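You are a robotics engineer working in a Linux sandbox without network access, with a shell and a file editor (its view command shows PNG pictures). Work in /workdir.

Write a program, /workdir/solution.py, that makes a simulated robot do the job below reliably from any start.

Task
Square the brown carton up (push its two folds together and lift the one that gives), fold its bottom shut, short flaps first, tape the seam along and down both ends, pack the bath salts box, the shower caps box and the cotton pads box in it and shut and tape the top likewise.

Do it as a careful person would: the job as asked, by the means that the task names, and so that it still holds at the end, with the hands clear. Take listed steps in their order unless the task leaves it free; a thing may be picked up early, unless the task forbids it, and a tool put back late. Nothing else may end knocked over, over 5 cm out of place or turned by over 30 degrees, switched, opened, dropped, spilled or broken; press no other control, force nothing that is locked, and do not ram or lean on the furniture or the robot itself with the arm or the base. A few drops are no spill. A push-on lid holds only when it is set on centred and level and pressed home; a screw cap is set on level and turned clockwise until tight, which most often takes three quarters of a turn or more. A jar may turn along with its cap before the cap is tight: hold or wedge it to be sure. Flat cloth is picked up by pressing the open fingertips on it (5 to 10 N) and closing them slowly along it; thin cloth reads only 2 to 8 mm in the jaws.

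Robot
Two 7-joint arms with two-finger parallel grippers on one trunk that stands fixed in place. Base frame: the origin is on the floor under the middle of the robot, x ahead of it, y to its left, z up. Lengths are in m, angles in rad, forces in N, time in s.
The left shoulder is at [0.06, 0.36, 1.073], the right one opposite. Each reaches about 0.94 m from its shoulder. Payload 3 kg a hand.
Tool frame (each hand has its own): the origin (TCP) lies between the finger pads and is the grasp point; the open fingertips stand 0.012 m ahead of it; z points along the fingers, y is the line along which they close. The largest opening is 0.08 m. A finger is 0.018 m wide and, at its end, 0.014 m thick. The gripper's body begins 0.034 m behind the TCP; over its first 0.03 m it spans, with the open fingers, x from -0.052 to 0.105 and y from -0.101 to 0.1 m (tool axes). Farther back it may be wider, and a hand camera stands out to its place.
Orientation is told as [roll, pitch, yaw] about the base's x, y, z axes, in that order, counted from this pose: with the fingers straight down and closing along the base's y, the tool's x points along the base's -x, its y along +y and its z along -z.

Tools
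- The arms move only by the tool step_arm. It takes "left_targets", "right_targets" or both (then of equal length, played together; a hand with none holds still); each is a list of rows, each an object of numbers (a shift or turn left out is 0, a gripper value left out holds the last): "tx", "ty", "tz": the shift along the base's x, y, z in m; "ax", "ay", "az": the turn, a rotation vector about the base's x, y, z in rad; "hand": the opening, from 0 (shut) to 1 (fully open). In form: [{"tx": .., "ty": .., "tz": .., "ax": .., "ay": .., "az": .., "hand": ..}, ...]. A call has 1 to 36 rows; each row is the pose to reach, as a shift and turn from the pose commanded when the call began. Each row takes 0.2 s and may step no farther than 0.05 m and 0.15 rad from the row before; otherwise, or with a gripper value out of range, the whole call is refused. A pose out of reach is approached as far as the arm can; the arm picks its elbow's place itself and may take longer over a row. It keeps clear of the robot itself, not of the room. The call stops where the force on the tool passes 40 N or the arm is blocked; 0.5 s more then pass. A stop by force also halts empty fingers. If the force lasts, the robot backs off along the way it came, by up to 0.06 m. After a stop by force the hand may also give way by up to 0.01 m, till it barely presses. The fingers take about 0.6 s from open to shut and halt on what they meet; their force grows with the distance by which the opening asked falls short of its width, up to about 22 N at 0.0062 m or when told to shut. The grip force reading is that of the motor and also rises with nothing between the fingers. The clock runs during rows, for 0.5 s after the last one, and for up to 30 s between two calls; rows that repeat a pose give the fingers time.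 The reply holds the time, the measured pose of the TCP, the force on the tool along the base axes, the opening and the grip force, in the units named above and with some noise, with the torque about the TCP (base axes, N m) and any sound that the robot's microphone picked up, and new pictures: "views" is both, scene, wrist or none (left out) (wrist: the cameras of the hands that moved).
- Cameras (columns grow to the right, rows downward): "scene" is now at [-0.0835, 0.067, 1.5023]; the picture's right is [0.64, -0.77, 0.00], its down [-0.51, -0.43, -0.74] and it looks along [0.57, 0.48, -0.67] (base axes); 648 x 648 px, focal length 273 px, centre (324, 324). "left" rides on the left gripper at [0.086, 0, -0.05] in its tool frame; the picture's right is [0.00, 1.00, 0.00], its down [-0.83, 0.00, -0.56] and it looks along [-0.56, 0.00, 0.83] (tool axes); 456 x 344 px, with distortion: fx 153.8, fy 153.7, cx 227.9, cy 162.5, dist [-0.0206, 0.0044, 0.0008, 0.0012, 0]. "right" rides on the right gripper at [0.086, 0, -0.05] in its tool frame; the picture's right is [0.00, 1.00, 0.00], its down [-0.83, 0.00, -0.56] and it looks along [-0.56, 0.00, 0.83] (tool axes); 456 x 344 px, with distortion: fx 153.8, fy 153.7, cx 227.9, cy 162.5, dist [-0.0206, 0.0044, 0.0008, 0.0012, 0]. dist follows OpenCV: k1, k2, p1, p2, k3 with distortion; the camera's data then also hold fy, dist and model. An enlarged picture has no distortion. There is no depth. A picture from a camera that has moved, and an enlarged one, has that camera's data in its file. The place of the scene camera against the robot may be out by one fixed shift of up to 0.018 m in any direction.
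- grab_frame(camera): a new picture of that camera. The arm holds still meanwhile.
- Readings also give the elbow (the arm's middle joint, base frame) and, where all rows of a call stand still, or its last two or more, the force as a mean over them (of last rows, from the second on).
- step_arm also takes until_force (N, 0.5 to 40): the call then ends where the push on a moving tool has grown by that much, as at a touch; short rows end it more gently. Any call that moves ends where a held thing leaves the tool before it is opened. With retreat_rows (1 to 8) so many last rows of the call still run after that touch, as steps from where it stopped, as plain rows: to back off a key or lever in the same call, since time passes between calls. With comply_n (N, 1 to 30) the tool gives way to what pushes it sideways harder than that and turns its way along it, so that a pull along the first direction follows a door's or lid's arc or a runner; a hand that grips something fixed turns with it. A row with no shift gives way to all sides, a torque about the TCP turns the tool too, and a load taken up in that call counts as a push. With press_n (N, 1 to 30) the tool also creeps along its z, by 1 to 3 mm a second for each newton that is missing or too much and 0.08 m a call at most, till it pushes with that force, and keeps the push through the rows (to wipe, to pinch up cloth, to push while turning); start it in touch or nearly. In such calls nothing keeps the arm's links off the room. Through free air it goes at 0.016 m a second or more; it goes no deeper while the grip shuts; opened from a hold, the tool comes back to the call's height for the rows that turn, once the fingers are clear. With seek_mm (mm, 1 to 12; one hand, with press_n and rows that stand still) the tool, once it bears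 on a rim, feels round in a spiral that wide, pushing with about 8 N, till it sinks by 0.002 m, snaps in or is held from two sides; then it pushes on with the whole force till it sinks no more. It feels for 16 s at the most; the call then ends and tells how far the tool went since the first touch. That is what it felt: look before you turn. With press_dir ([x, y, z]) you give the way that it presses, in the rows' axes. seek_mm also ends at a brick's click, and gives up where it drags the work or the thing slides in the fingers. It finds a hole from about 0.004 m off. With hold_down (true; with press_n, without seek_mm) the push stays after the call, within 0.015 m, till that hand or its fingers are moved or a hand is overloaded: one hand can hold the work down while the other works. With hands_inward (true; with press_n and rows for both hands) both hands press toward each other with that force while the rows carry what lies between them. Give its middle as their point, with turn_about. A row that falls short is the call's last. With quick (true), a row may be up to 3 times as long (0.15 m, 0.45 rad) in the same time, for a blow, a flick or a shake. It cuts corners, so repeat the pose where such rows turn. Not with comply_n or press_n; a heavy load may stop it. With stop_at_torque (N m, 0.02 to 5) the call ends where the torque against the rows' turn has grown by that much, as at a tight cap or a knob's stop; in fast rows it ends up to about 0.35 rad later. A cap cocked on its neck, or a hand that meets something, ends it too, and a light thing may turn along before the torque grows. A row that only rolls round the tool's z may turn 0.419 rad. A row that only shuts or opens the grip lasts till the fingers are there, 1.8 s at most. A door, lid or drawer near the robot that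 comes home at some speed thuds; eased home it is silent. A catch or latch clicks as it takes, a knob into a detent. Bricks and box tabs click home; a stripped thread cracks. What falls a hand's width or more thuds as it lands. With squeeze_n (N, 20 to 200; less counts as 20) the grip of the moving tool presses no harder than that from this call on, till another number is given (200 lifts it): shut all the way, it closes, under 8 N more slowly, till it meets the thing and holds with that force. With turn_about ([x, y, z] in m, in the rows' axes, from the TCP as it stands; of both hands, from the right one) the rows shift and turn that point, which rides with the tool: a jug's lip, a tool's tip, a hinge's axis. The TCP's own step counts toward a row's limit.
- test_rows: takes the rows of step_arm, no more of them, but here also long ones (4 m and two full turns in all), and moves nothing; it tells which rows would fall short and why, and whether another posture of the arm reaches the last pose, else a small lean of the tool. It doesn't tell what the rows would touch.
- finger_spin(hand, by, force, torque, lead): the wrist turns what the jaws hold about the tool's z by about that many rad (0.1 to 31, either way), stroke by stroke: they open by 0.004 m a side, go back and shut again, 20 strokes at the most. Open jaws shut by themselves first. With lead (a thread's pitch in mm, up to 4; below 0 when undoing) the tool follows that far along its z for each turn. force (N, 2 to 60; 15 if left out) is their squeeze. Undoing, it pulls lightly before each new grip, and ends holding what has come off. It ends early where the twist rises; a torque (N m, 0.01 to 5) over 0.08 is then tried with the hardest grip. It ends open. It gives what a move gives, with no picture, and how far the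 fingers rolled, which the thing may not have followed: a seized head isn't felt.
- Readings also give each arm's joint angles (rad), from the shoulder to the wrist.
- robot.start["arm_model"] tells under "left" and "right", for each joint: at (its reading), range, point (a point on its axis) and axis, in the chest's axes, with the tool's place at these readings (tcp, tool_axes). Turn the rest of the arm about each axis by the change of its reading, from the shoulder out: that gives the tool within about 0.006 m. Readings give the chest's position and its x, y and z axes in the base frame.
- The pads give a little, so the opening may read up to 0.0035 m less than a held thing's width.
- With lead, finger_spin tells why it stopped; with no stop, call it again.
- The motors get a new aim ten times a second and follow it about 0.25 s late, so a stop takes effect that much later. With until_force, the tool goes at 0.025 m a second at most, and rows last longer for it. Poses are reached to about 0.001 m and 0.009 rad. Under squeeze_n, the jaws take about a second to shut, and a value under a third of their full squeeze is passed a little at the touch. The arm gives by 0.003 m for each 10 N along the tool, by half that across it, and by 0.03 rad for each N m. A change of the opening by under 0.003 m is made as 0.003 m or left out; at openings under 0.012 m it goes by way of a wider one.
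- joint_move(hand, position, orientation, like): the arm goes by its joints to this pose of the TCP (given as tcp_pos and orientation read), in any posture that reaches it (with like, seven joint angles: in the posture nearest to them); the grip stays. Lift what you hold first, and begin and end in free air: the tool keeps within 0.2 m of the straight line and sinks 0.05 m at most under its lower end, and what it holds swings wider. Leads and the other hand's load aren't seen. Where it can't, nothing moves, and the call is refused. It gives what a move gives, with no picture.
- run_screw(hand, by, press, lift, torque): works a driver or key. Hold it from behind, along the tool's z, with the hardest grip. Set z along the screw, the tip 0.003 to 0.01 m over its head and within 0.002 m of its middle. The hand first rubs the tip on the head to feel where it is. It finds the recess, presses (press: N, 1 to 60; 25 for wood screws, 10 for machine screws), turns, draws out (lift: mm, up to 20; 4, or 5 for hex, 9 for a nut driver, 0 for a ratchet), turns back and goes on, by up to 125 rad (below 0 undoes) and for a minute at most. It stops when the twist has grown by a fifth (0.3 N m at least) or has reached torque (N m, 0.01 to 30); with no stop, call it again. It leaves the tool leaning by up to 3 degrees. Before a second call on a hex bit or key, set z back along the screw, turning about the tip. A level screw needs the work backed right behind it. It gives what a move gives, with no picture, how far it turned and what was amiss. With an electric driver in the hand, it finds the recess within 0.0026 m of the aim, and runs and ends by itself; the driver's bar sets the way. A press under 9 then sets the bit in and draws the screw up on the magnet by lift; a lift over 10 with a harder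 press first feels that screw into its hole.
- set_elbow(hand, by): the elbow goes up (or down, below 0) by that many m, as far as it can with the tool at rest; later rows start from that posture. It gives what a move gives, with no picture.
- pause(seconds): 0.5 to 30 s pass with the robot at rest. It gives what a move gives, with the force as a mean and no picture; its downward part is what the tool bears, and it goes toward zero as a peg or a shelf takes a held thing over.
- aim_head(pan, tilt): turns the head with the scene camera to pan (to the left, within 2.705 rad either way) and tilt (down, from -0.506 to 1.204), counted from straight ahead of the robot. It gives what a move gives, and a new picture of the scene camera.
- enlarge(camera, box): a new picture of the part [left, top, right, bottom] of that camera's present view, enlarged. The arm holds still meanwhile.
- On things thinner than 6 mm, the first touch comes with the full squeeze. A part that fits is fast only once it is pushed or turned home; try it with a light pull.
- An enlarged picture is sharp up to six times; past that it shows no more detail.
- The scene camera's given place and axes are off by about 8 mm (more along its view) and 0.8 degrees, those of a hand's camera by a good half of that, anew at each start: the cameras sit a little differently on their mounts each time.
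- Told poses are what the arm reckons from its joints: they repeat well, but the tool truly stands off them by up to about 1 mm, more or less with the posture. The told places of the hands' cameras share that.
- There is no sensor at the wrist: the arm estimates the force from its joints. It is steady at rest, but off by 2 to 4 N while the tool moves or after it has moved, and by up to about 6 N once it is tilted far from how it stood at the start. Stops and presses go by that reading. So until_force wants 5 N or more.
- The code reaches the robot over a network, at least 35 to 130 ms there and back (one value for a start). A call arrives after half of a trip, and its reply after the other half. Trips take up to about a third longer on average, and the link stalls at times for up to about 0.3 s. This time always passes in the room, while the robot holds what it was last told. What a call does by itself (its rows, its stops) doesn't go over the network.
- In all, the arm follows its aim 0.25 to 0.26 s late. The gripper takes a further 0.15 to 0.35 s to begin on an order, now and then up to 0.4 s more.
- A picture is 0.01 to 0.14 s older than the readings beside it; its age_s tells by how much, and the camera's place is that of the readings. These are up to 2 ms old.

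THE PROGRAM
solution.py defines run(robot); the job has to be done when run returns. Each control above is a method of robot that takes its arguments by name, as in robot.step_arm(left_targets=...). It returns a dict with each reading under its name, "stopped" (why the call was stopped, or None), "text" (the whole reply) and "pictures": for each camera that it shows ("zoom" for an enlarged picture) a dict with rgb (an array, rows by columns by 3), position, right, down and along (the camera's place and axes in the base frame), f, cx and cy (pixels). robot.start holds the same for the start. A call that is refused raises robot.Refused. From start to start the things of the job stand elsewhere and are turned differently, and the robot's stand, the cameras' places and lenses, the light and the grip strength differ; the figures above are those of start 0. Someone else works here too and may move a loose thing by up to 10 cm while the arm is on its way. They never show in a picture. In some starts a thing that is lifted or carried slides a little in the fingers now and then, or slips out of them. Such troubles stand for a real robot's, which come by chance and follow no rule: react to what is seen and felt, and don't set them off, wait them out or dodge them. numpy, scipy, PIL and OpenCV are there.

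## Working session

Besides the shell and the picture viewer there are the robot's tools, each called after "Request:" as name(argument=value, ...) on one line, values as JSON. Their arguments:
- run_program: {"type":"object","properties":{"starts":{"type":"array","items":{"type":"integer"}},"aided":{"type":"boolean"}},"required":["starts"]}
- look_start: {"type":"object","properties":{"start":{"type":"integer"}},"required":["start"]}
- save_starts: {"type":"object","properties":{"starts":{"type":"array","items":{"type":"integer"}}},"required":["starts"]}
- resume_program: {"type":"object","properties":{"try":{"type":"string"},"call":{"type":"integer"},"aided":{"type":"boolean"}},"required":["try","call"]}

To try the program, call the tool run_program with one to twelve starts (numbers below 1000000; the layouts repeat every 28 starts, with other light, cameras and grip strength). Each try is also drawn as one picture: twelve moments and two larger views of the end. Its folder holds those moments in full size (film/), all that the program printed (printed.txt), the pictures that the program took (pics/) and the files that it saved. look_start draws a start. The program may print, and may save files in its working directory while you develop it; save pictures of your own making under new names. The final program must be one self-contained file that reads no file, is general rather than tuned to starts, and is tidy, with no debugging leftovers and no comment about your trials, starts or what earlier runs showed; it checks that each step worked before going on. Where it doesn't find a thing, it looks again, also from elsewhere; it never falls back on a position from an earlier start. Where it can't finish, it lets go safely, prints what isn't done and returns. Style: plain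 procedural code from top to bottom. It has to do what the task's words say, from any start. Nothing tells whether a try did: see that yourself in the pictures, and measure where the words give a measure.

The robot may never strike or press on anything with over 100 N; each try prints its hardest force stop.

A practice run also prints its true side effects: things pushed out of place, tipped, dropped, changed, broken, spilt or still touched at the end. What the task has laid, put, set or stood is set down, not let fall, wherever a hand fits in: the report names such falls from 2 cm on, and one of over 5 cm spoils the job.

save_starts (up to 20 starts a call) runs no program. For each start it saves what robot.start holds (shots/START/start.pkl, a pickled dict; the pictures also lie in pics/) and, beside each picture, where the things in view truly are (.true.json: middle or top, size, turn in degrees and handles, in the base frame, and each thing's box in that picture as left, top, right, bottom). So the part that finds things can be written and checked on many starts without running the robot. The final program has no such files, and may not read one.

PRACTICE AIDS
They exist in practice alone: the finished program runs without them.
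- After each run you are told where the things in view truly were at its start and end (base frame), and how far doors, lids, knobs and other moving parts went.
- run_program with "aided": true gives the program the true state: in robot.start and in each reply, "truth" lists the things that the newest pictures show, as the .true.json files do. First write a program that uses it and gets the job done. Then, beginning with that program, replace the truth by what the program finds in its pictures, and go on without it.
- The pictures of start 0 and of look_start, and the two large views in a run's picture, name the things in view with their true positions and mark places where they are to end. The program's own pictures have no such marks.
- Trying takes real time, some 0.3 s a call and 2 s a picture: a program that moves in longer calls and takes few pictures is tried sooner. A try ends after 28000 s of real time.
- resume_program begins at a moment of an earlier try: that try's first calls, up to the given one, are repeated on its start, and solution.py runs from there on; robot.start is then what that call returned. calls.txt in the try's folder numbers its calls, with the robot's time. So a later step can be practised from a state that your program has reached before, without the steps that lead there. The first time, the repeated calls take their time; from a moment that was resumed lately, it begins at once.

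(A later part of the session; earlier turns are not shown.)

```bash
cd /workdir && wc -l src/*.py && cat src/c_front.py
```

```text
  263 src/a_base.py
  303 src/b_vision.py
  250 src/c_front.py
  210 src/d_carton.py
  258 src/e_tape.py
  108 src/f_pack.py
   54 src/z_run.py
 1446 total
# ---------------------------------------------------------------- getting ready

def find_mark(picture, hand_pose, window):
    """Where a hand camera's black housing shows, within a window of where it should."""
    corners = apply(hand_pose @ shift(*MARK) @ turn(Y, MARK_TILT), CUBE * MARK_SIZE)
    mask = silhouette(picture, [corners])
    left, top, width, height = cv2.boundingRect(mask)
    pattern = np.float32(np.pad(mask[top:top + height, left:left + width], 8))
    pattern = cv2.GaussianBlur(pattern, (0, 0), 2.5) - pattern
    shade = np.pad(np.log(np.float32(picture["rgb"].max(2)) + 8), window + 8, mode="edge")
    shade = shade[top:top + height + 2 * window + 16, left:left + width + 2 * window + 16]
    corner = cv2.minMaxLoc(cv2.matchTemplate(shade, pattern, cv2.TM_CCORR))[3]
    return project(picture, apply(hand_pose, MARK)) + corner - window


def calibrate_camera():
    """Show the scene camera both hands in several places and work out how it truly sits."""
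    job.overview["scene"] = call("aim_head", pan=0.0, tilt=0.8)["pictures"]["scene"]
    views = []
    for x, y, z, roll in ((0.48, 0.22, 1.12, 0), (0.62, 0.25, 0.98, 45), (0.5, 0.22, 0.88, 30),
                          (0.68, 0.22, 0.87, 0), (0.68, 0.42, 0.87, 0), (0.48, 0.42, 0.87, 0)):
        pair = [shift(x, y * side, z) @ turn(X, -roll * side) @ turn(Z, 60 * side) @ DOWN for side in (1, -1)]
        move_both([pair] * 3, jaws=1)
        for hand in SIDE:
            views.append((look_at(apply(measured(hand), MARK), 0.0), measured(hand)))

    def misses(error):
        return (np.array([project(corrected(view, error), apply(pose, MARK)) for view, pose in views]) - marks).ravel()

    error = np.zeros(6)
    for window in (120, 30, 10):
        marks = [find_mark(corrected(view, error), pose, window) for view, pose in views]
        error = least_squares(misses, error, loss="soft_l1", x_scale=0.001).x
    if np.median(np.abs(misses(error))) > 2:
        raise Trouble("the scene camera does not show the hands clearly")
    job.camera_error = error


def nearer_hand(point):
    return min(SIDE, key=lambda hand: stretch(hand, point))


def feel_table():
    """Touch the middle of the flat carton to learn the table's height."""
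    clear_view()
    map_table()
    blank = find_blank()
    for _ in range(3):
        point = blank[:3, 3]
        hand = nearer_hand(point)
        above = tips(*point)
        move_one(hand, [raised(above, 0.2), raised(above, 0.045)], jaws=0.3)
        if not move_one(hand, raised(above, -0.03), step=CREEP, until_force=6):
            raise Trouble("the table is not to be felt")
        job.table = measured(hand)[2, 3] - TIP - BLANK[2]
        clear_view()
        blank = find_blank(blank)
        if np.linalg.norm(blank[:2, 3] - point[:2]) < 0.06:
            map_table()
            match_hand_cameras()
            note_backdrop(blank)
            return
    raise Trouble("the carton does not lie still")


def parking_place(spot, taken, gap, wish=(-0.14, 0.4)):
    """The place for a box, clear of the work at a spot and of taken places, that is nearest to a wish; or None."""
    grid = table_grid()
    ahead, left, _ = np.moveaxis(apply(inverse(spot), grid), 2, 0)
    free = (left > 0.3) & (left < 0.6) & (job.inside > 0.04) & (stretch("left", grid) < REACH) & (grid[..., 0] > 0.45)
    for point in taken:
        free &= np.linalg.norm(grid - point, axis=2) > gap
    awkward = np.abs(ahead - wish[0]) + 0.5 * np.abs(left - wish[1])
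    return grid[free][awkward[free].argmin()] if free.any() else None


def clearance(gun, spot):
    """How far the tape gun lies outside the room where the arms pass low when they work at a spot."""
    outline = np.vstack([HANDLE + CUBE * HANDLE_SIZE, disc(ROLL, ROLL_RADIUS)])
    return (np.abs(apply(inverse(spot) @ gun, outline)[:, :2]) - (0.11, 0.34)).max(1).min()


def choose_spot():
    """Pick the work spot: as straight ahead as the table, the tape gun and room for the boxes allow."""
    def nearest_spot(bearing, room):
        distance = 0.63
        for offset in (0, LONG / 2, -LONG / 2):
            ahead, left, _ = apply(turn(Z, -bearing), table_grid()[job.inside > room - abs(offset) / 3]).T
            distance = max(distance, ahead[np.abs(left - offset) < 0.005].min(initial=1.0))
        return turn(Z, bearing) @ shift(distance, 0, job.table)

    def usable(spot):
        if max(stretch("left", apply(spot, 0.041 * X)), stretch("right", spot[:3, 3])) > REACH + 0.015:
            return False
        places = []
        while len(places) < len(BOXES) and (place := parking_place(spot, places, 0.115)) is not None:
            places.append(place)
        return len(places) == len(BOXES)

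    def awkward(spot):
        return clearance(job.gun, spot) < 0.01, abs(heading(spot)) + 400 * np.linalg.norm(spot[:2, 3])

    job.gun = find_gun()
    for room in (0.09, 0.08, 0.07):
        if spots := list(filter(usable, (nearest_spot(bearing, room) for bearing in range(-17, 18)))):
            job.spot = min(spots, key=awkward)
            return
    raise Trouble("there is no room on the table where both hands reach")


def drag(hand, on, way):
    """Lower a hand to a pose where it presses lightly on a thing, slide that along a way and lift off."""
    move_one(hand, raised(on, 0.04), jaws=0.2)
    if not move_one(hand, raised(on, 0.008), step=0.008, until_force=8):
        move_one(hand, on, step=0.001)
        move_one(hand, shift(*way[:2]) @ on, step=0.012)
    move_one(hand, raised(job.aim[hand], 0.04), step=0.015)


def drag_clear(hand, top, goal):
    """Slide a thing that has come to lie by the carton to a point, the hand's flat back to the carton."""
    point = apply(inverse(job.carton), top)
    ahead, left = np.clip(point[:2], (-LONG / 2, -SHORT / 2), (LONG / 2, SHORT / 2)) - point[:2]
    yaw = min(165, abs(np.degrees(np.arctan2(left, ahead))))
    lean = 25 * sin(yaw)
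    on = raised(job.carton @ tips(*point, -yaw * SIDE[hand], lean), FINGER * sin(lean) - 0.003)
    move_one(hand, raised(on, 0.2))
    drag(hand, on, goal - top)
    stand_aside([hand])


def slide_box(name, way):
    """Slide a box that the left hand cannot grasp along a way."""
    top = job.boxes[name][:3, 3] + Z * BOXES[name][2]
    start = top - 0.008 * way / np.linalg.norm(way)
    hand = nearer_hand(start)
    out = away(hand, start)
    start -= out * max(0.0, stretch(hand, start) - FAR_REACH)
    lean = np.interp(stretch(hand, [start, start + way]).max(), (0.76, FAR_REACH), (0, 45))
    yaw = np.degrees(np.arctan2(out[1], out[0])) - 170 * SIDE[hand]     # the hand camera away from the table
    on = raised(tips(*start, yaw, -lean), FINGER * sin(lean) - 0.003)
    halfway = tips(*(start - out * max(0.0, stretch(hand, start) - 0.7))[:2], job.table + 0.22, yaw / 2)
    move_one(hand, halfway)
    drag(hand, on, way)
    move_one(hand, halfway)
    stand_aside([hand])


def others(name):
    return [box[:3, 3] for other, box in job.boxes.items() if other != name]


def hemmed_in(name):
    """Whether another box stands where the fingers have to go down."""
    def outline(pose, size):
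        return cv2.minAreaRect(np.float32(1000 * apply(pose, block(size))[:, :2]))

    fingers = outline(job.boxes[name], (0.024, BOXES[name][1] + 0.05, 0))
    return any(cv2.rotatedRectangleIntersection(fingers, outline(box, BOXES[other]))[0]
               for other, box in job.boxes.items() if other != name)


def pick_box(name, depth, offset=0.0):
    """One go at a box with the left hand, the fingertips `depth` down its sides and `offset` from its middle.

    Tells whether the box is in the hand. If not, it has moved or has been slid to a better place.
    """
    _, width, height = BOXES[name]
    box, wide = job.boxes[name], (width + 0.018) / JAWS
    beyond = stretch("left", box[:3, 3]) - REACH
    if beyond > 0.01:
        slide_box(name, -(beyond + 0.02) * away("left", box[:3, 3]))
        return False
    grasp = level(*box[:3, 3], wrap(heading(box) + 30, 180) - 30) @ tips(-offset, 0, height - depth)
    move(raised(grasp, 0.11), jaws=wide)
    moved = inverse(box) @ find_box(name, box)
    if np.linalg.norm(moved[:3, 3]) > 0.007 or abs(wrap(heading(moved), 180)) > 8:
        return False
    move([raised(grasp, 0.11), raised(grasp, 0.05)], step=0.03)
    if move(grasp, step=0.005, until_force=8):
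        stand_aside(["left"])
        job.boxes[name] = box = find_box(name, box)
        if hemmed_in(name):
            slide_box(name, -0.06 * np.sign(box[:2, 0] @ from_shoulder("left", box[:3, 3])) * box[:3, 0])
        return False
    set_jaws("left", 0, squeeze_n=20)
    if abs(opening("left") - width) > 0.006:
        set_jaws("left", wide)
        return False
    move(raised(grasp, 0.02), step=0.01)
    return True


def park_box(name, place):
    depth = 0.018
    with suppress(Slipped):
        if pick_box(name, depth):
            down = level(*place, heading(job.spot)) @ tips(0, 0, BOXES[name][2] - depth)
            move([raised(job.aim["left"], 0.05), raised(down, 0.07), raised(down, 0.016)], step=0.03)
            move(down, step=0.004, until_force=8)
            set_jaws("left", (BOXES[name][1] + 0.018) / JAWS)
    stand_aside(["left"])


def make_room():
    """Move the boxes that lie in the way, close together or out of reach to the left of the spot."""
    def astray(name):
        box = job.boxes[name]
        return (apply(inverse(job.spot) @ box, block(BOXES[name]))[:, 1].min() < 0.262
                or stretch("left", box[:3, 3]) > REACH + 0.01
                or np.linalg.norm(others(name) - box[:3, 3], axis=1).min() < 0.09 or hemmed_in(name))

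    job.boxes = dict.fromkeys(BOXES)
    for _ in range(16):
        job.boxes = {name: find_box(name, box) for name, box in job.boxes.items()}
        if not any(map(astray, BOXES)):
            return
        name = min(filter(astray, BOXES), key=lambda one: (hemmed_in(one), stretch("left", job.boxes[one][:3, 3])))
        places = [parking_place(job.spot, others(name), gap) for gap in (0.11, 0.1)]
        if places[-1] is None:
            break
        park_box(name, places[places[0] is None])
        job.boxes[name] = None
    raise Trouble("the boxes are still in the way")


def centre_blank():
    """Press on the flat carton and slide it to the spot, the fold that gives to the right."""
    goal = job.spot @ level(0, -SHORT / 2 - 0.015, 0, -90)
    blank = find_blank()
    for _ in range(8):
        yaw = wrap(heading(goal) - heading(blank))
        if np.linalg.norm(goal[:3, 3] - blank[:3, 3]) < 0.01 and abs(yaw) < 3:
            job.carton = blank @ shift(-SHORT / 2)
            return
        yaw = np.clip(yaw, -45, 45)
        start = level(*blank[:3, 3], heading(job.spot) - yaw / 2)
        presses = {hand: tips(0, 0.1 * side, BLANK[2] - 0.006 - 0.001 * side, -90 * side) for hand, side in SIDE.items()}
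        if any(stretch(hand, (start @ press)[:3, 3]) > REACH for hand, press in presses.items()):
            yaw, presses = 0, {nearer_hand(blank[:3, 3]): tips(0, 0, BLANK[2] - 0.005)}
        slid = level(*goal[:3, 3], heading(start))
        way = [slid @ turn(Z, yaw * part) for part in np.linspace(0, 1, 6)]
        for poses, step in (([raised(start, 0.15), raised(start, 0.02)], 0.04), ([start], 0.005), (way, 0.015),
                            ([raised(way[-1], 0.03)], 0.01)):
            move(**{hand: [pose @ press for pose in poses] for hand, press in presses.items()}, jaws=0.5, step=step)
        stand_aside()
        blank = find_blank(goal)
    raise Trouble("the flat carton does not slide to the work spot")
```

View /tmp/m.png

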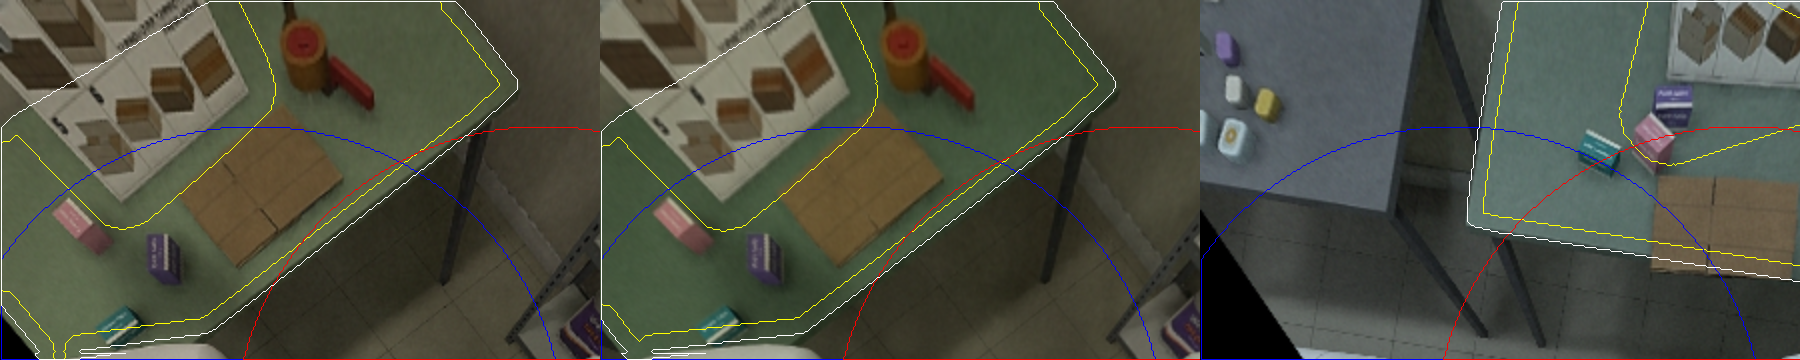

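```bash
cd /workdir && cat src/a_base.py src/b_vision.py
```

```text
"""Set up a flat carton, tape its bottom, pack three boxes into it, then shut and tape its top.

Lengths are in metres, angles in degrees, poses are 4 x 4 matrices in the base frame.
Things are found by fitting their known shapes to their colours in the scene camera,
which is first calibrated on the two hands. The table's height is found by touch.
"""
import itertools
import re
from contextlib import suppress
from types import SimpleNamespace

import cv2
import numpy as np
from scipy.optimize import least_squares, minimize
from scipy.spatial.transform import Rotation

X, Y, Z = np.eye(3)
CUBE = np.array(list(itertools.product((-0.5, 0.5), repeat=3)))

# The robot.
SIDE = {"left": 1, "right": -1}
DOWN = np.diag([-1.0, 1.0, -1.0, 1.0])      # fingers down, hand camera toward the robot
TIP = 0.012                                 # fingertips ahead of the TCP
FINGER = 0.009                              # half a finger's width
JAWS = 0.08                                 # largest opening
REACH = 0.775                               # from a shoulder, with the fingers down
FAR_REACH = 0.9                             # with the fingers leaning outward
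CREEP = 0.002                               # a row's step at which a hand meets things softly
MARK = (0.0922, 0.0, -0.0659)               # middle of the hand camera's black housing
MARK_SIZE, MARK_TILT = 0.024, -34.2

# The carton. Its frame lies on the table, with x along the long walls.
LONG, SHORT, FLAP, CARD = 0.21, 0.14, 0.071, 0.004
BLANK = np.array([LONG + SHORT, 0.238, 0.013])     # folded flat
RIM = {"bottom": 0.167, "top": 0.098}       # height of the long flaps' hinges with that end up

# The boxes.
BOXES = {
    "bath salts box": (0.085, 0.05, 0.05),
    "shower caps box": (0.09, 0.052, 0.032),
    "cotton pads box": (0.08, 0.054, 0.054),
}

# The tape gun. Its frame lies in its middle, with x toward the nose and z up as it lies.
GUN_HEIGHT = 0.0295
ROLL, ROLL_RADIUS = np.array([0.037, 0.009, 0.0]), 0.054
ROLLER, ROLLER_RADIUS = np.array([0.141, -0.05, 0.0]), 0.0125
HANDLE, HANDLE_SIZE = np.array([-0.0887, -0.016, 0.002]), (0.1274, 0.018, 0.029)
GUN_GRASP = np.array([[-1, 0, 0, -0.026], [0, 1, 0, -0.016], [0, 0, -1, -0.004], [0, 0, 0, 1]])
GUN_TAIL = np.array([[-1, 0, 0, -0.13], [0, 1, 0, -0.016], [0, 0, -1, 0.002], [0, 0, 0, 1]])
TAPE = 0.048

# Tints as (log red/green, log blue/green), counted from the table's own.
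TINTS = {
    (0.0, 0.0): "table",
    (0.14, 0.16): "white",
    (0.35, -0.16): "carton",
    (0.27, 0.58): "bath salts box",
    (-0.6, 0.16): "shower caps box",
    (0.48, 0.26): "cotton pads box",
    (1.15, 0.04): "tape gun",
    (1.15, -0.5): "tape gun",
    (0.59, -0.65): "tape",
    (0.59, -1.1): "tape",
}

job = SimpleNamespace()                     # the robot, and what has been measured so far


class Trouble(Exception):
    """A step did not work."""


class Slipped(Trouble):
    """A thing has left the hand that held it."""


# ---------------------------------------------------------------- geometry

def sin(angle):
    return np.sin(np.radians(angle))


def cos(angle):
    return np.cos(np.radians(angle))


def wrap(angle, period=360):
    return (angle + period / 2) % period - period / 2


def rigid(point, rotation):
    pose = np.eye(4)
    pose[:3, :3], pose[:3, 3] = rotation, point
    return pose


def shift(x=0.0, y=0.0, z=0.0):
    return rigid((x, y, z), np.eye(3))


def turn(axis, angle):
    return rigid((0, 0, 0), Rotation.from_rotvec(np.multiply(axis, angle), degrees=True).as_matrix())


def level(x, y, z, yaw):
    return shift(x, y, z) @ turn(Z, yaw)


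def inverse(pose):
    return np.linalg.inv(pose)


def apply(pose, points):
    return np.asarray(points, float) @ pose[:3, :3].T + pose[:3, 3]


def heading(pose):
    return np.degrees(np.arctan2(pose[1, 0], pose[0, 0]))


def change(start, end):
    """The shift and the rotation vector (rad) that lead from one pose to another."""
    return end[:3, 3] - start[:3, 3], Rotation.from_matrix(end[:3, :3] @ start[:3, :3].T).as_rotvec()


def close_to(pose, goal, distance):
    return np.all(np.linalg.norm(change(pose, goal), axis=1) < (distance, 0.2))


def between(start, end, part):
    way, swing = change(start, end)
    return rigid(start[:3, 3] + way * part, Rotation.from_rotvec(swing * part).as_matrix() @ start[:3, :3])


def raised(pose, height):
    return shift(z=height) @ pose


def tips(x, y, z, yaw=0.0, lean=0.0):
    """The tool's pose with its fingertips at a point; a positive lean lowers the hand camera."""
    return level(x, y, z, yaw) @ turn(Y, -lean) @ DOWN @ shift(z=-TIP)


def from_shoulder(hand, points):
    return np.asarray(points)[..., :2] - (0.06, 0.36 * SIDE[hand])


def stretch(hand, points):
    return np.linalg.norm(from_shoulder(hand, points), axis=-1)


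def away(hand, point):
    """The level direction from a shoulder to a point."""
    return np.append(from_shoulder(hand, point), 0) / stretch(hand, point)


# ---------------------------------------------------------------- motion

def call(control, **arguments):
    try:
        reply = getattr(job.robot, control)(**arguments)
    except job.robot.Refused as refusal:
        raise Trouble(f"{control} was refused: {refusal}") from refusal
    if "left_tcp_pos" in reply:
        job.reading = reply
    job.heard += " ".join(line for line in reply["text"].splitlines() if line.startswith("heard"))
    return reply


def measured(hand):
    rotation = Rotation.from_euler("xyz", job.reading[hand + "_orientation"]).as_matrix()
    return rigid(job.reading[hand + "_tcp_pos"], rotation) @ DOWN


def force(hand):
    return np.array(job.reading[hand + "_force"])


def opening(hand):
    return job.reading[hand + "_opening"]


def move(left=None, right=None, jaws=None, step=0.04, swing=0.13, spare=2, **options):
    """Lead one hand or both through poses, in step. Tells whether a touch ended the move.

    step (m) and swing (rad) are the most that one row may cover. After a jolt on meeting or
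    on leaving something hard, a move goes on `spare` times.
    """
    ways = {hand: [job.aim[hand], *np.reshape(way, (-1, 4, 4))]
            for hand, way in zip(SIDE, (left, right)) if way is not None}
    poses = []
    for leg in range(max(len(way) for way in ways.values()) - 1):
        legs = {hand: (way + way[-1:] * (leg + 1))[leg:leg + 2] for hand, way in ways.items()}
        sizes = np.linalg.norm([change(*ends) for ends in legs.values()], axis=2) / (step, swing)
        count = max(1, int(np.ceil(sizes.max() - 1e-6)))
        poses += [{hand: between(*ends, (i + 1) / count) for hand, ends in legs.items()} for i in range(count)]
    for first in range(0, len(poses), 36):
        part = poses[first:first + 36]
        targets = {hand + "_targets": [row(job.aim[hand], pose[hand], jaws) for pose in part] for hand in ways}
        reply = call("step_arm", **targets, **options)
        job.aim.update(part[-1])
        if reply["stopped"] or "out of reach" in reply["text"]:
            take_bearings(ways)
            why = reply["stopped"] or "a pose is out of reach"
            jolt = re.search(r"row (\d+).*passed its limit", why)
            if "as much as was asked" in why or (jolt and "until_force" in options):
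                return True
            meeting = step <= 0.012
            if jolt and spare and (meeting or jolt[1] == "1"):
                rest = {hand: [pose[hand] for pose in poses[first + int(jolt[1]) - 1:]] for hand in ways}
                return move(**rest, jaws=jaws, step=CREEP if meeting else step, swing=swing, spare=spare - 1, **options)
            raise (Slipped if "left the tool" in why else Trouble)(why)
    return False


def row(start, end, jaws):
    values = dict(zip(("tx", "ty", "tz", "ax", "ay", "az"), np.concatenate(change(start, end)).tolist()))
    return values if jaws is None else {**values, "hand": float(jaws)}


def move_both(pairs, **options):
    """Lead both hands through (left, right) pairs of poses."""
    return move(*zip(*pairs), **options)


def move_one(hand, way, **options):
    return move(**{hand: way}, **options)


def set_jaws(hand, jaws, **options):
    move_one(hand, job.aim[hand], jaws=jaws, step=0.01, **options)


def take_bearings(hands):
    """Count further moves from the measured poses; the hands must be at rest and touch nothing."""
    job.aim.update({hand: measured(hand) for hand in hands})


def lift_elbow(hand):
    """Bring an elbow back up if it has sunk to one side."""
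    wrist, elbow = from_shoulder(hand, [apply(job.aim[hand], -0.2 * Z), job.reading[hand + "_elbow"]])
    if abs(np.linalg.det([wrist, elbow])) > 0.07 * np.linalg.norm(wrist):
        call("set_elbow", hand=hand, by=0.2)


def withdraw(rests):
    """Take hands up and then to poses of rest, with their elbows up and out of the scene camera's view."""
    move(**{hand: [raised(job.aim[hand], max(0.0, job.table + 0.27 - job.aim[hand][2, 3])), rest, rest, rest]
            for hand, rest in rests.items()})
    for hand in rests:
        lift_elbow(hand)
    take_bearings(rests)


def stand_aside(hands=tuple(SIDE)):
    withdraw({hand: job.spot @ tips(-0.13, 0.38 * SIDE[hand], 0.34) for hand in hands})


def clear_view():
    withdraw({hand: tips(0.43, 0.5 * side, 1.15) for hand, side in SIDE.items()})


# ---------------------------------------------------------------- vision

def corrected(picture, error):
    """The picture with its camera shifted by error[:3] and turned by error[3:] (rad)."""
    rotation = Rotation.from_rotvec(error[3:])
    axes = {axis: rotation.apply(picture[axis]) for axis in ("right", "down", "along")}
    return {**picture, **axes, "position": picture["position"] + error[:3]}


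def project(picture, points):
    rays = np.asarray(points) - picture["position"]
    flat = np.stack([rays @ picture["right"], rays @ picture["down"]], -1) / (rays @ picture["along"])[..., None]
    return flat * picture["f"] + (picture["cx"], picture["cy"])


def photograph(control, camera, **arguments):
    (picture,) = call(control, camera=camera, **arguments)["pictures"].values()
    return {**corrected(picture, job.camera_error * (camera == "scene")), "camera": camera}


def look_round(camera="scene"):
    job.overview[camera] = photograph("grab_frame", camera)
    return job.overview[camera]


def look_at(point, radius, camera="scene"):
    """An enlarged picture of what lies within a radius of a point."""
    whole = job.overview[camera]
    size = np.array(whole["rgb"].shape[1::-1])
    depth = (point - whole["position"]) @ whole["along"]
    half = np.clip(radius * whole["f"] / depth, size.max() / 12, size.min() / 2)
    middle = np.clip(project(whole, point), half, size - half)
    return photograph("enlarge", camera, box=np.concatenate([middle - half, middle + half]).tolist())


def sample(picture, values, points):
    """What a map of the picture's size holds where a grid of points appears."""
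    pixels = (project(picture, points) - 0.5).astype(np.float32)
    return cv2.remap(values, pixels, None, cv2.INTER_LINEAR)


def tint(picture):
    logs = np.log(cv2.GaussianBlur(picture["rgb"].astype(np.float32), (0, 0), 1.0) + 3)
    return logs[..., ::2] - logs[..., 1:2]


def evidence(picture, *names, others=0.0):
    """A map that is 1 on the named things' colours, -1 on the table's and `others` elsewhere."""
    tints = tint(picture) - job.table_tint[picture["camera"]]
    distances = np.linalg.norm(tints[:, :, None] - list(TINTS), axis=3)
    named = np.isin(list(TINTS.values()), names)[distances.argmin(2)]
    return np.float32(np.where(named, 1, np.where(distances[..., 0] < 0.1, -1, others)))


def silhouette(picture, parts):
    """The mask of a shape, which is a list of convex parts given by their corners."""
    mask = np.zeros(picture["rgb"].shape[:2], np.uint8)
    for part in parts:
        corners = np.round((project(picture, part) - 0.5) * 16).astype(np.int32)
        cv2.fillConvexPoly(mask, cv2.convexHull(corners), 1, shift=4)
    return mask


def fit(picture, signs, shape, guess, spread):
    """The values near a guess for which shape(*values) covers the most evidence, and its mean there."""
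    def misfit(steps):
        mask = silhouette(picture, shape(*(guess + steps * spread)))
        return 2 * steps @ steps - cv2.mean(signs, mask)[0] * cv2.countNonZero(mask)

    steps = np.zeros(len(guess))
    for size in (1.0, -1.0, 0.5, -0.2):
        simplex = np.vstack([steps, steps + size * np.eye(len(steps))])
        options = {"initial_simplex": simplex, "xatol": 0.02, "fatol": 5, "maxfev": 60 * len(steps)}
        steps = minimize(misfit, steps, method="Nelder-Mead", options=options).x
    values = guess + steps * spread
    return values, cv2.mean(signs, silhouette(picture, shape(*values)))[0]


def table_grid():
    xs, ys = np.meshgrid(np.arange(0.25, 1.15, 0.005), np.arange(-1.0, 1.0, 0.005), indexing="ij")
    return np.dstack([xs, ys, np.full_like(xs, job.table)])


def map_table():
    """Find the table's tint, and for each point of the grid how far it lies inside the table's edge."""
    picture = look_round()
    tints = sample(picture, tint(picture), table_grid())
    middle = tints[40:130, 60:340].reshape(-1, 2)
    green = -middle.sum(1)
    low, high = np.percentile(green, (70, 90))
    job.table_tint["scene"] = np.median(middle[(green >= low) & (green <= high)], axis=0)
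    top = np.uint8(np.linalg.norm(cv2.blur(tints, (3, 3)) - job.table_tint["scene"], axis=2) < 0.08)
    top = cv2.morphologyEx(top, cv2.MORPH_OPEN, np.ones((7, 7), np.uint8))
    outlines = cv2.findContours(top, cv2.RETR_EXTERNAL, cv2.CHAIN_APPROX_SIMPLE)[0]
    outlines = [outline for outline in outlines if cv2.contourArea(outline) > 2000]
    if not outlines:
        raise Trouble("the table is not to be seen")
    top = cv2.fillConvexPoly(np.zeros_like(top), cv2.convexHull(np.vstack(outlines)), 1)
    top[4:] &= top[:-4].copy()              # the board's front face looks like more of the top
    paper = np.uint8(sample(picture, evidence(picture, "white"), table_grid()) > 0.5)
    paper = cv2.morphologyEx(paper * top, cv2.MORPH_OPEN, np.ones((3, 3), np.uint8))
    paper = cv2.morphologyEx(paper, cv2.MORPH_CLOSE, np.ones((5, 5), np.uint8))
    job.top = top.copy()
    for outline in cv2.findContours(paper, cv2.RETR_EXTERNAL, cv2.CHAIN_APPROX_SIMPLE)[0]:
        if cv2.contourArea(outline) > 1000: # the leaflet
            cv2.drawContours(top, [cv2.convexHull(outline)], 0, 0, 11)
            cv2.fillConvexPoly(top, cv2.convexHull(outline), 0)
    job.inside = cv2.distanceTransform(top, cv2.DIST_L2, 5) * 0.005


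def match_hand_cameras():
    """Find the table's tint in the hands' cameras too."""
    for hand in SIDE:
        picture = look_round(hand)
        tints = sample(picture, tint(picture), table_grid())
        job.table_tint[hand] = np.median(tints[(job.inside > 0.02) & tints.any(2)], axis=0)


def spot_colour(name, size, camera):
    """Roughly where on the table the largest patch of a thing's colour lies, and how full that patch is."""
    picture = look_round(camera)
    patch = sample(picture, np.maximum(evidence(picture, name), 0), table_grid() + Z * size[2] / 2) * job.top
    patch = cv2.GaussianBlur(patch, (0, 0), size[1] / 3 / 0.005)
    labels = cv2.connectedComponents(np.uint8(patch >= patch.max() / 2))[1]
    return table_grid()[labels == labels.flat[patch.argmax()]].mean(0), patch.max()


def fit_lying(picture, signs, parts, near, yaws):
    """The best pose on the table of a rigid shape anywhere in a picture, and how well it fits."""
    def shape(x, y, yaw):
        return [apply(level(x, y, job.table, yaw), part) for part in parts]

    def small(image):
        return cv2.resize(np.float32(image), None, fx=0.25, fy=0.25, interpolation=cv2.INTER_AREA)

    origin = np.array([*near, job.table])
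    pixels_per_metre = (project(picture, origin + 0.01 * np.array([X, Y])) - project(picture, origin)).T / 0.01
    field, trials = np.pad(small(signs), 60), []
    for yaw in yaws:
        scores = cv2.matchTemplate(field, small(silhouette(picture, shape(*near, yaw))), cv2.TM_CCORR)
        _, score, _, corner = cv2.minMaxLoc(scores)
        trials.append((score, *(near + np.linalg.solve(pixels_per_metre, 4 * (np.array(corner) - 60))), yaw))
    (x, y, yaw), quality = fit(picture, signs, shape, np.array(max(trials)[1:]), (0.008, 0.008, 8))
    return level(x, y, job.table, yaw), quality


def find(name, parts, size, near=None, period=180, least=0.4):
    """Look for a thing lying on the table. Gives its pose and the picture.

    It is sought near where it was seen, then everywhere, then with the arms aside, then from each hand.
    """
    for attempt, camera in enumerate(("scene", "scene", "scene", "left", "right")):
        if attempt == 2:
            clear_view()
            least -= 0.1
        middle = near[:3, 3] if near is not None and attempt == 0 else spot_colour(name, size, camera)[0]
        picture = look_at(np.array([*middle[:2], job.table]), 0.1 + size[0] / 2, camera)
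        pose, quality = fit_lying(picture, evidence(picture, name), parts, middle[:2], range(0, period, 10))
        if quality > least:
            return pose, picture
    raise Trouble(f"the {name} is not to be seen")


def block(size):
    return (CUBE + Z / 2) * size


def disc(middle, radius):
    angles = np.arange(0, 360, 15)
    return middle + radius * (np.outer(cos(angles), X) + np.outer(sin(angles), Y))


def find_box(name, near=None):
    return find(name, [block(BOXES[name])], BOXES[name], near)[0]


def find_gun(near=None):
    """The lying tape gun, told by its red handle and hub. Upside down, its side plate hides most of the hub."""
    handle, hub = HANDLE + CUBE * HANDLE_SIZE, disc(ROLL + 0.0247 * Z, 0.037)
    ways = [(shift(z=GUN_HEIGHT), hub, 0.8),
            (shift(z=GUN_HEIGHT) @ turn(X, 180) @ turn(Y, 4), hub[hub[:, 1] > 0.027] * (1, 1, -1), 0.6)]
    for lie, hub_seen, least in ways[::1 if near is None or near[2, 2] > 0 else -1]:
        with suppress(Trouble):
            parts = [apply(lie, handle), apply(lie, hub_seen)]
            return find("tape gun", parts, (0.2, 0.12, 0.08), near, 360, least)[0] @ lie
    raise Trouble("the tape gun is not to be seen")


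def find_held_gun():
    """How the upright tape gun sits in the right hand, told by its handle: it can slide and pivot between the pads."""
    def sitting(along, deeper, pivot):
        return shift(along, 0, deeper) @ turn(Y, pivot) @ inverse(GUN_GRASP)

    def shape(*slide):
        free_end = HANDLE - 0.0137 * X + CUBE * (0.1, 0.014, 0.032)
        core = HANDLE + 0.03 * X + CUBE * (HANDLE_SIZE[0], 0.012, 0.012)
        return [apply(measured("right") @ sitting(*slide), part) for part in (free_end, core)]

    picture = look_at(measured("right")[:3, 3], 0.17)
    signs = cv2.morphologyEx(evidence(picture, "tape gun", others=-1), cv2.MORPH_CLOSE, np.ones((15, 1), np.uint8))
    slide, quality = fit(picture, signs, shape, np.zeros(3), (0.006, 0.006, 4))
    if quality < 0.4 or abs(slide[0]) > 0.025:
        raise Trouble("the tape gun does not sit in the hand")
    job.held = sitting(*slide)


def follow_slide():
    """Whether the tape gun has slid far between the fingers. If so, note how far: the hand's camera sees its end."""
    picture = look_round("right")
    stations = np.arange(0.04, 0.125, 0.003)
    edge = HANDLE - np.multiply(HANDLE_SIZE, (0.5, 0, 0.5)) + np.outer(stations, X)
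    signs = evidence(picture, "tape gun", "cotton pads box")        # sheen makes it pink
    red = sample(picture, signs, apply(measured("right") @ inverse(GUN_GRASP), [edge]))[0] > 0
    if slid := not red[:3].any():
        job.held = inverse(GUN_GRASP) @ shift(stations[red].min(initial=stations[-1]))
    return slid


def find_blank(near=None):
    """The middle of the flat carton, with x toward the fold that gives: the wide upper panel's side."""
    def shape(x, y, yaw):
        wide, narrow = block((LONG, BLANK[1], CARD)), block((SHORT, BLANK[1] - 2 * CARD, CARD))
        panels = [wide - X * SHORT / 2, narrow + (LONG / 2, 0, CARD / 2),
                  wide + (SHORT / 2, 0, BLANK[2] - CARD), narrow + (-LONG / 2, 0, BLANK[2] / 2)]
        return [apply(level(x, y, job.table, yaw), panel) for panel in panels]

    def slot_contrast(pose):
        along = np.concatenate([np.linspace(-0.11, -0.055, 20), np.linspace(0.055, 0.11, 20)])
        strip = [[(x + (SHORT - LONG) / 2, y, BLANK[2]) for y in along] for x in np.linspace(-0.01, 0.01, 21)]
        return np.ptp(sample(picture, np.float32(picture["rgb"][..., 0]), apply(pose, strip)).mean(1))

    rough, picture = find("carton", [block(BLANK)], BLANK, near, least=0.85)
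    rough = max((rough, rough @ turn(Z, 180)), key=slot_contrast)
    guess = np.array([*rough[:2, 3], heading(rough)])
    (x, y, yaw), _ = fit(picture, evidence(picture, "carton", others=-0.5), shape, guess, (0.004, 0.004, 2))
    return level(x, y, job.table, yaw)


def find_tube(near, angle):
    """The carton as it lies on a long wall: the middle of that wall, and how far it has opened."""
    def shape(x, y, yaw, opened):
        rise = SHORT * np.array([cos(opened), 0, sin(opened)]) + 2 * CARD * Z
        floor = block((LONG + CARD, BLANK[1], 0))
        return [apply(level(x, y, job.table, yaw), np.vstack([floor, floor + rise]))]

    return fit_carton(shape, near, [angle], [10])


def find_carton(near, end, short=0, long=0):
    """The standing carton: its pose and how far its two short and two long upper flaps lean inward."""
    def shape(x, y, yaw, skew, *flaps):
        pose = level(x, y, job.table, yaw) @ rigid((0, 0, 0), np.column_stack([X, Y + X * sin(skew), Z]))
        parts = [block((LONG, SHORT + 2 * CARD, RIM[end])),
                 block((LONG + 2 * CARD, SHORT, RIM[end] - 2 * CARD)) + CARD * Z]
        for wall, angle in zip((0, 180, 90, -90), flaps):
            out, width, height = (SHORT, LONG, RIM[end]) if wall % 180 else (LONG, SHORT, RIM[end] - CARD)
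            hinge = turn(Z, wall) @ shift((out + CARD) / 2, 0, height)
            parts.append(apply(hinge @ turn(Y, -angle), block((CARD, width - CARD, FLAP))))
        return [apply(pose, part) for part in parts]

    pose, angles = fit_carton(shape, near, [0, short, short, long, long], [4, 20, 20, 15, 15])
    return pose, angles[1:3], angles[3:]


def note_backdrop(blank):
    """Remember what looks like card but isn't the carton, such as the drawings on the leaflet."""
    picture = job.overview["scene"]
    brown = np.uint8(evidence(picture, "carton", "tape") > 0)
    brown[silhouette(picture, [apply(blank, block(BLANK + 0.03))]) > 0] = 0
    job.backdrop = np.float32(cv2.dilate(brown, np.ones((3, 3), np.uint8)))


def rays(picture):
    """For each pixel, a point that it sees."""
    rows, columns = np.indices(picture["rgb"].shape[:2])[..., None] + 0.5
    across = (columns - picture["cx"]) * picture["right"] + (rows - picture["cy"]) * picture["down"]
    return picture["position"] + picture["along"] + across / picture["f"]


def fit_carton(shape, near, angles, spreads):
    for attempt in range(2):
        if attempt:
            clear_view()
        picture = look_at(near[:3, 3] + 0.1 * Z, 0.25)
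        guess = np.array([*near[:2, 3], heading(near), *angles])
        signs = evidence(picture, "carton", "tape", others=-0.5)
        signs *= 1 - sample(job.overview["scene"], job.backdrop, rays(picture))
        values, quality = fit(picture, signs, shape, guess, [0.015, 0.015, 6, *spreads])
        if quality > 0.55:
            return level(*values[:2], job.table, values[2]), values[3:]
    raise Trouble("the carton does not stand as it should")


def seam_is_taped(end):
    """Whether tape shows all along the seam and on the near wall: it is less blue than the card beside it."""
    picture = look_at(apply(job.carton, RIM[end] * Z), 0.17)
    stations = [(x, RIM[end] + CARD / 2) for x in np.linspace(-0.09, 0.09, 9)]
    stations += [(-LONG / 2 - CARD, RIM[end] - depth) for depth in (0.018, 0.033)]
    points = [[(x, y, z) for y in (-0.05, -0.01, 0.01, 0.05)] for x, z in stations]
    blue = sample(picture, tint(picture), apply(job.carton, points))[..., 1]
    return min(blue @ (0.5, -0.5, -0.5, 0.5)) > 0.15
```

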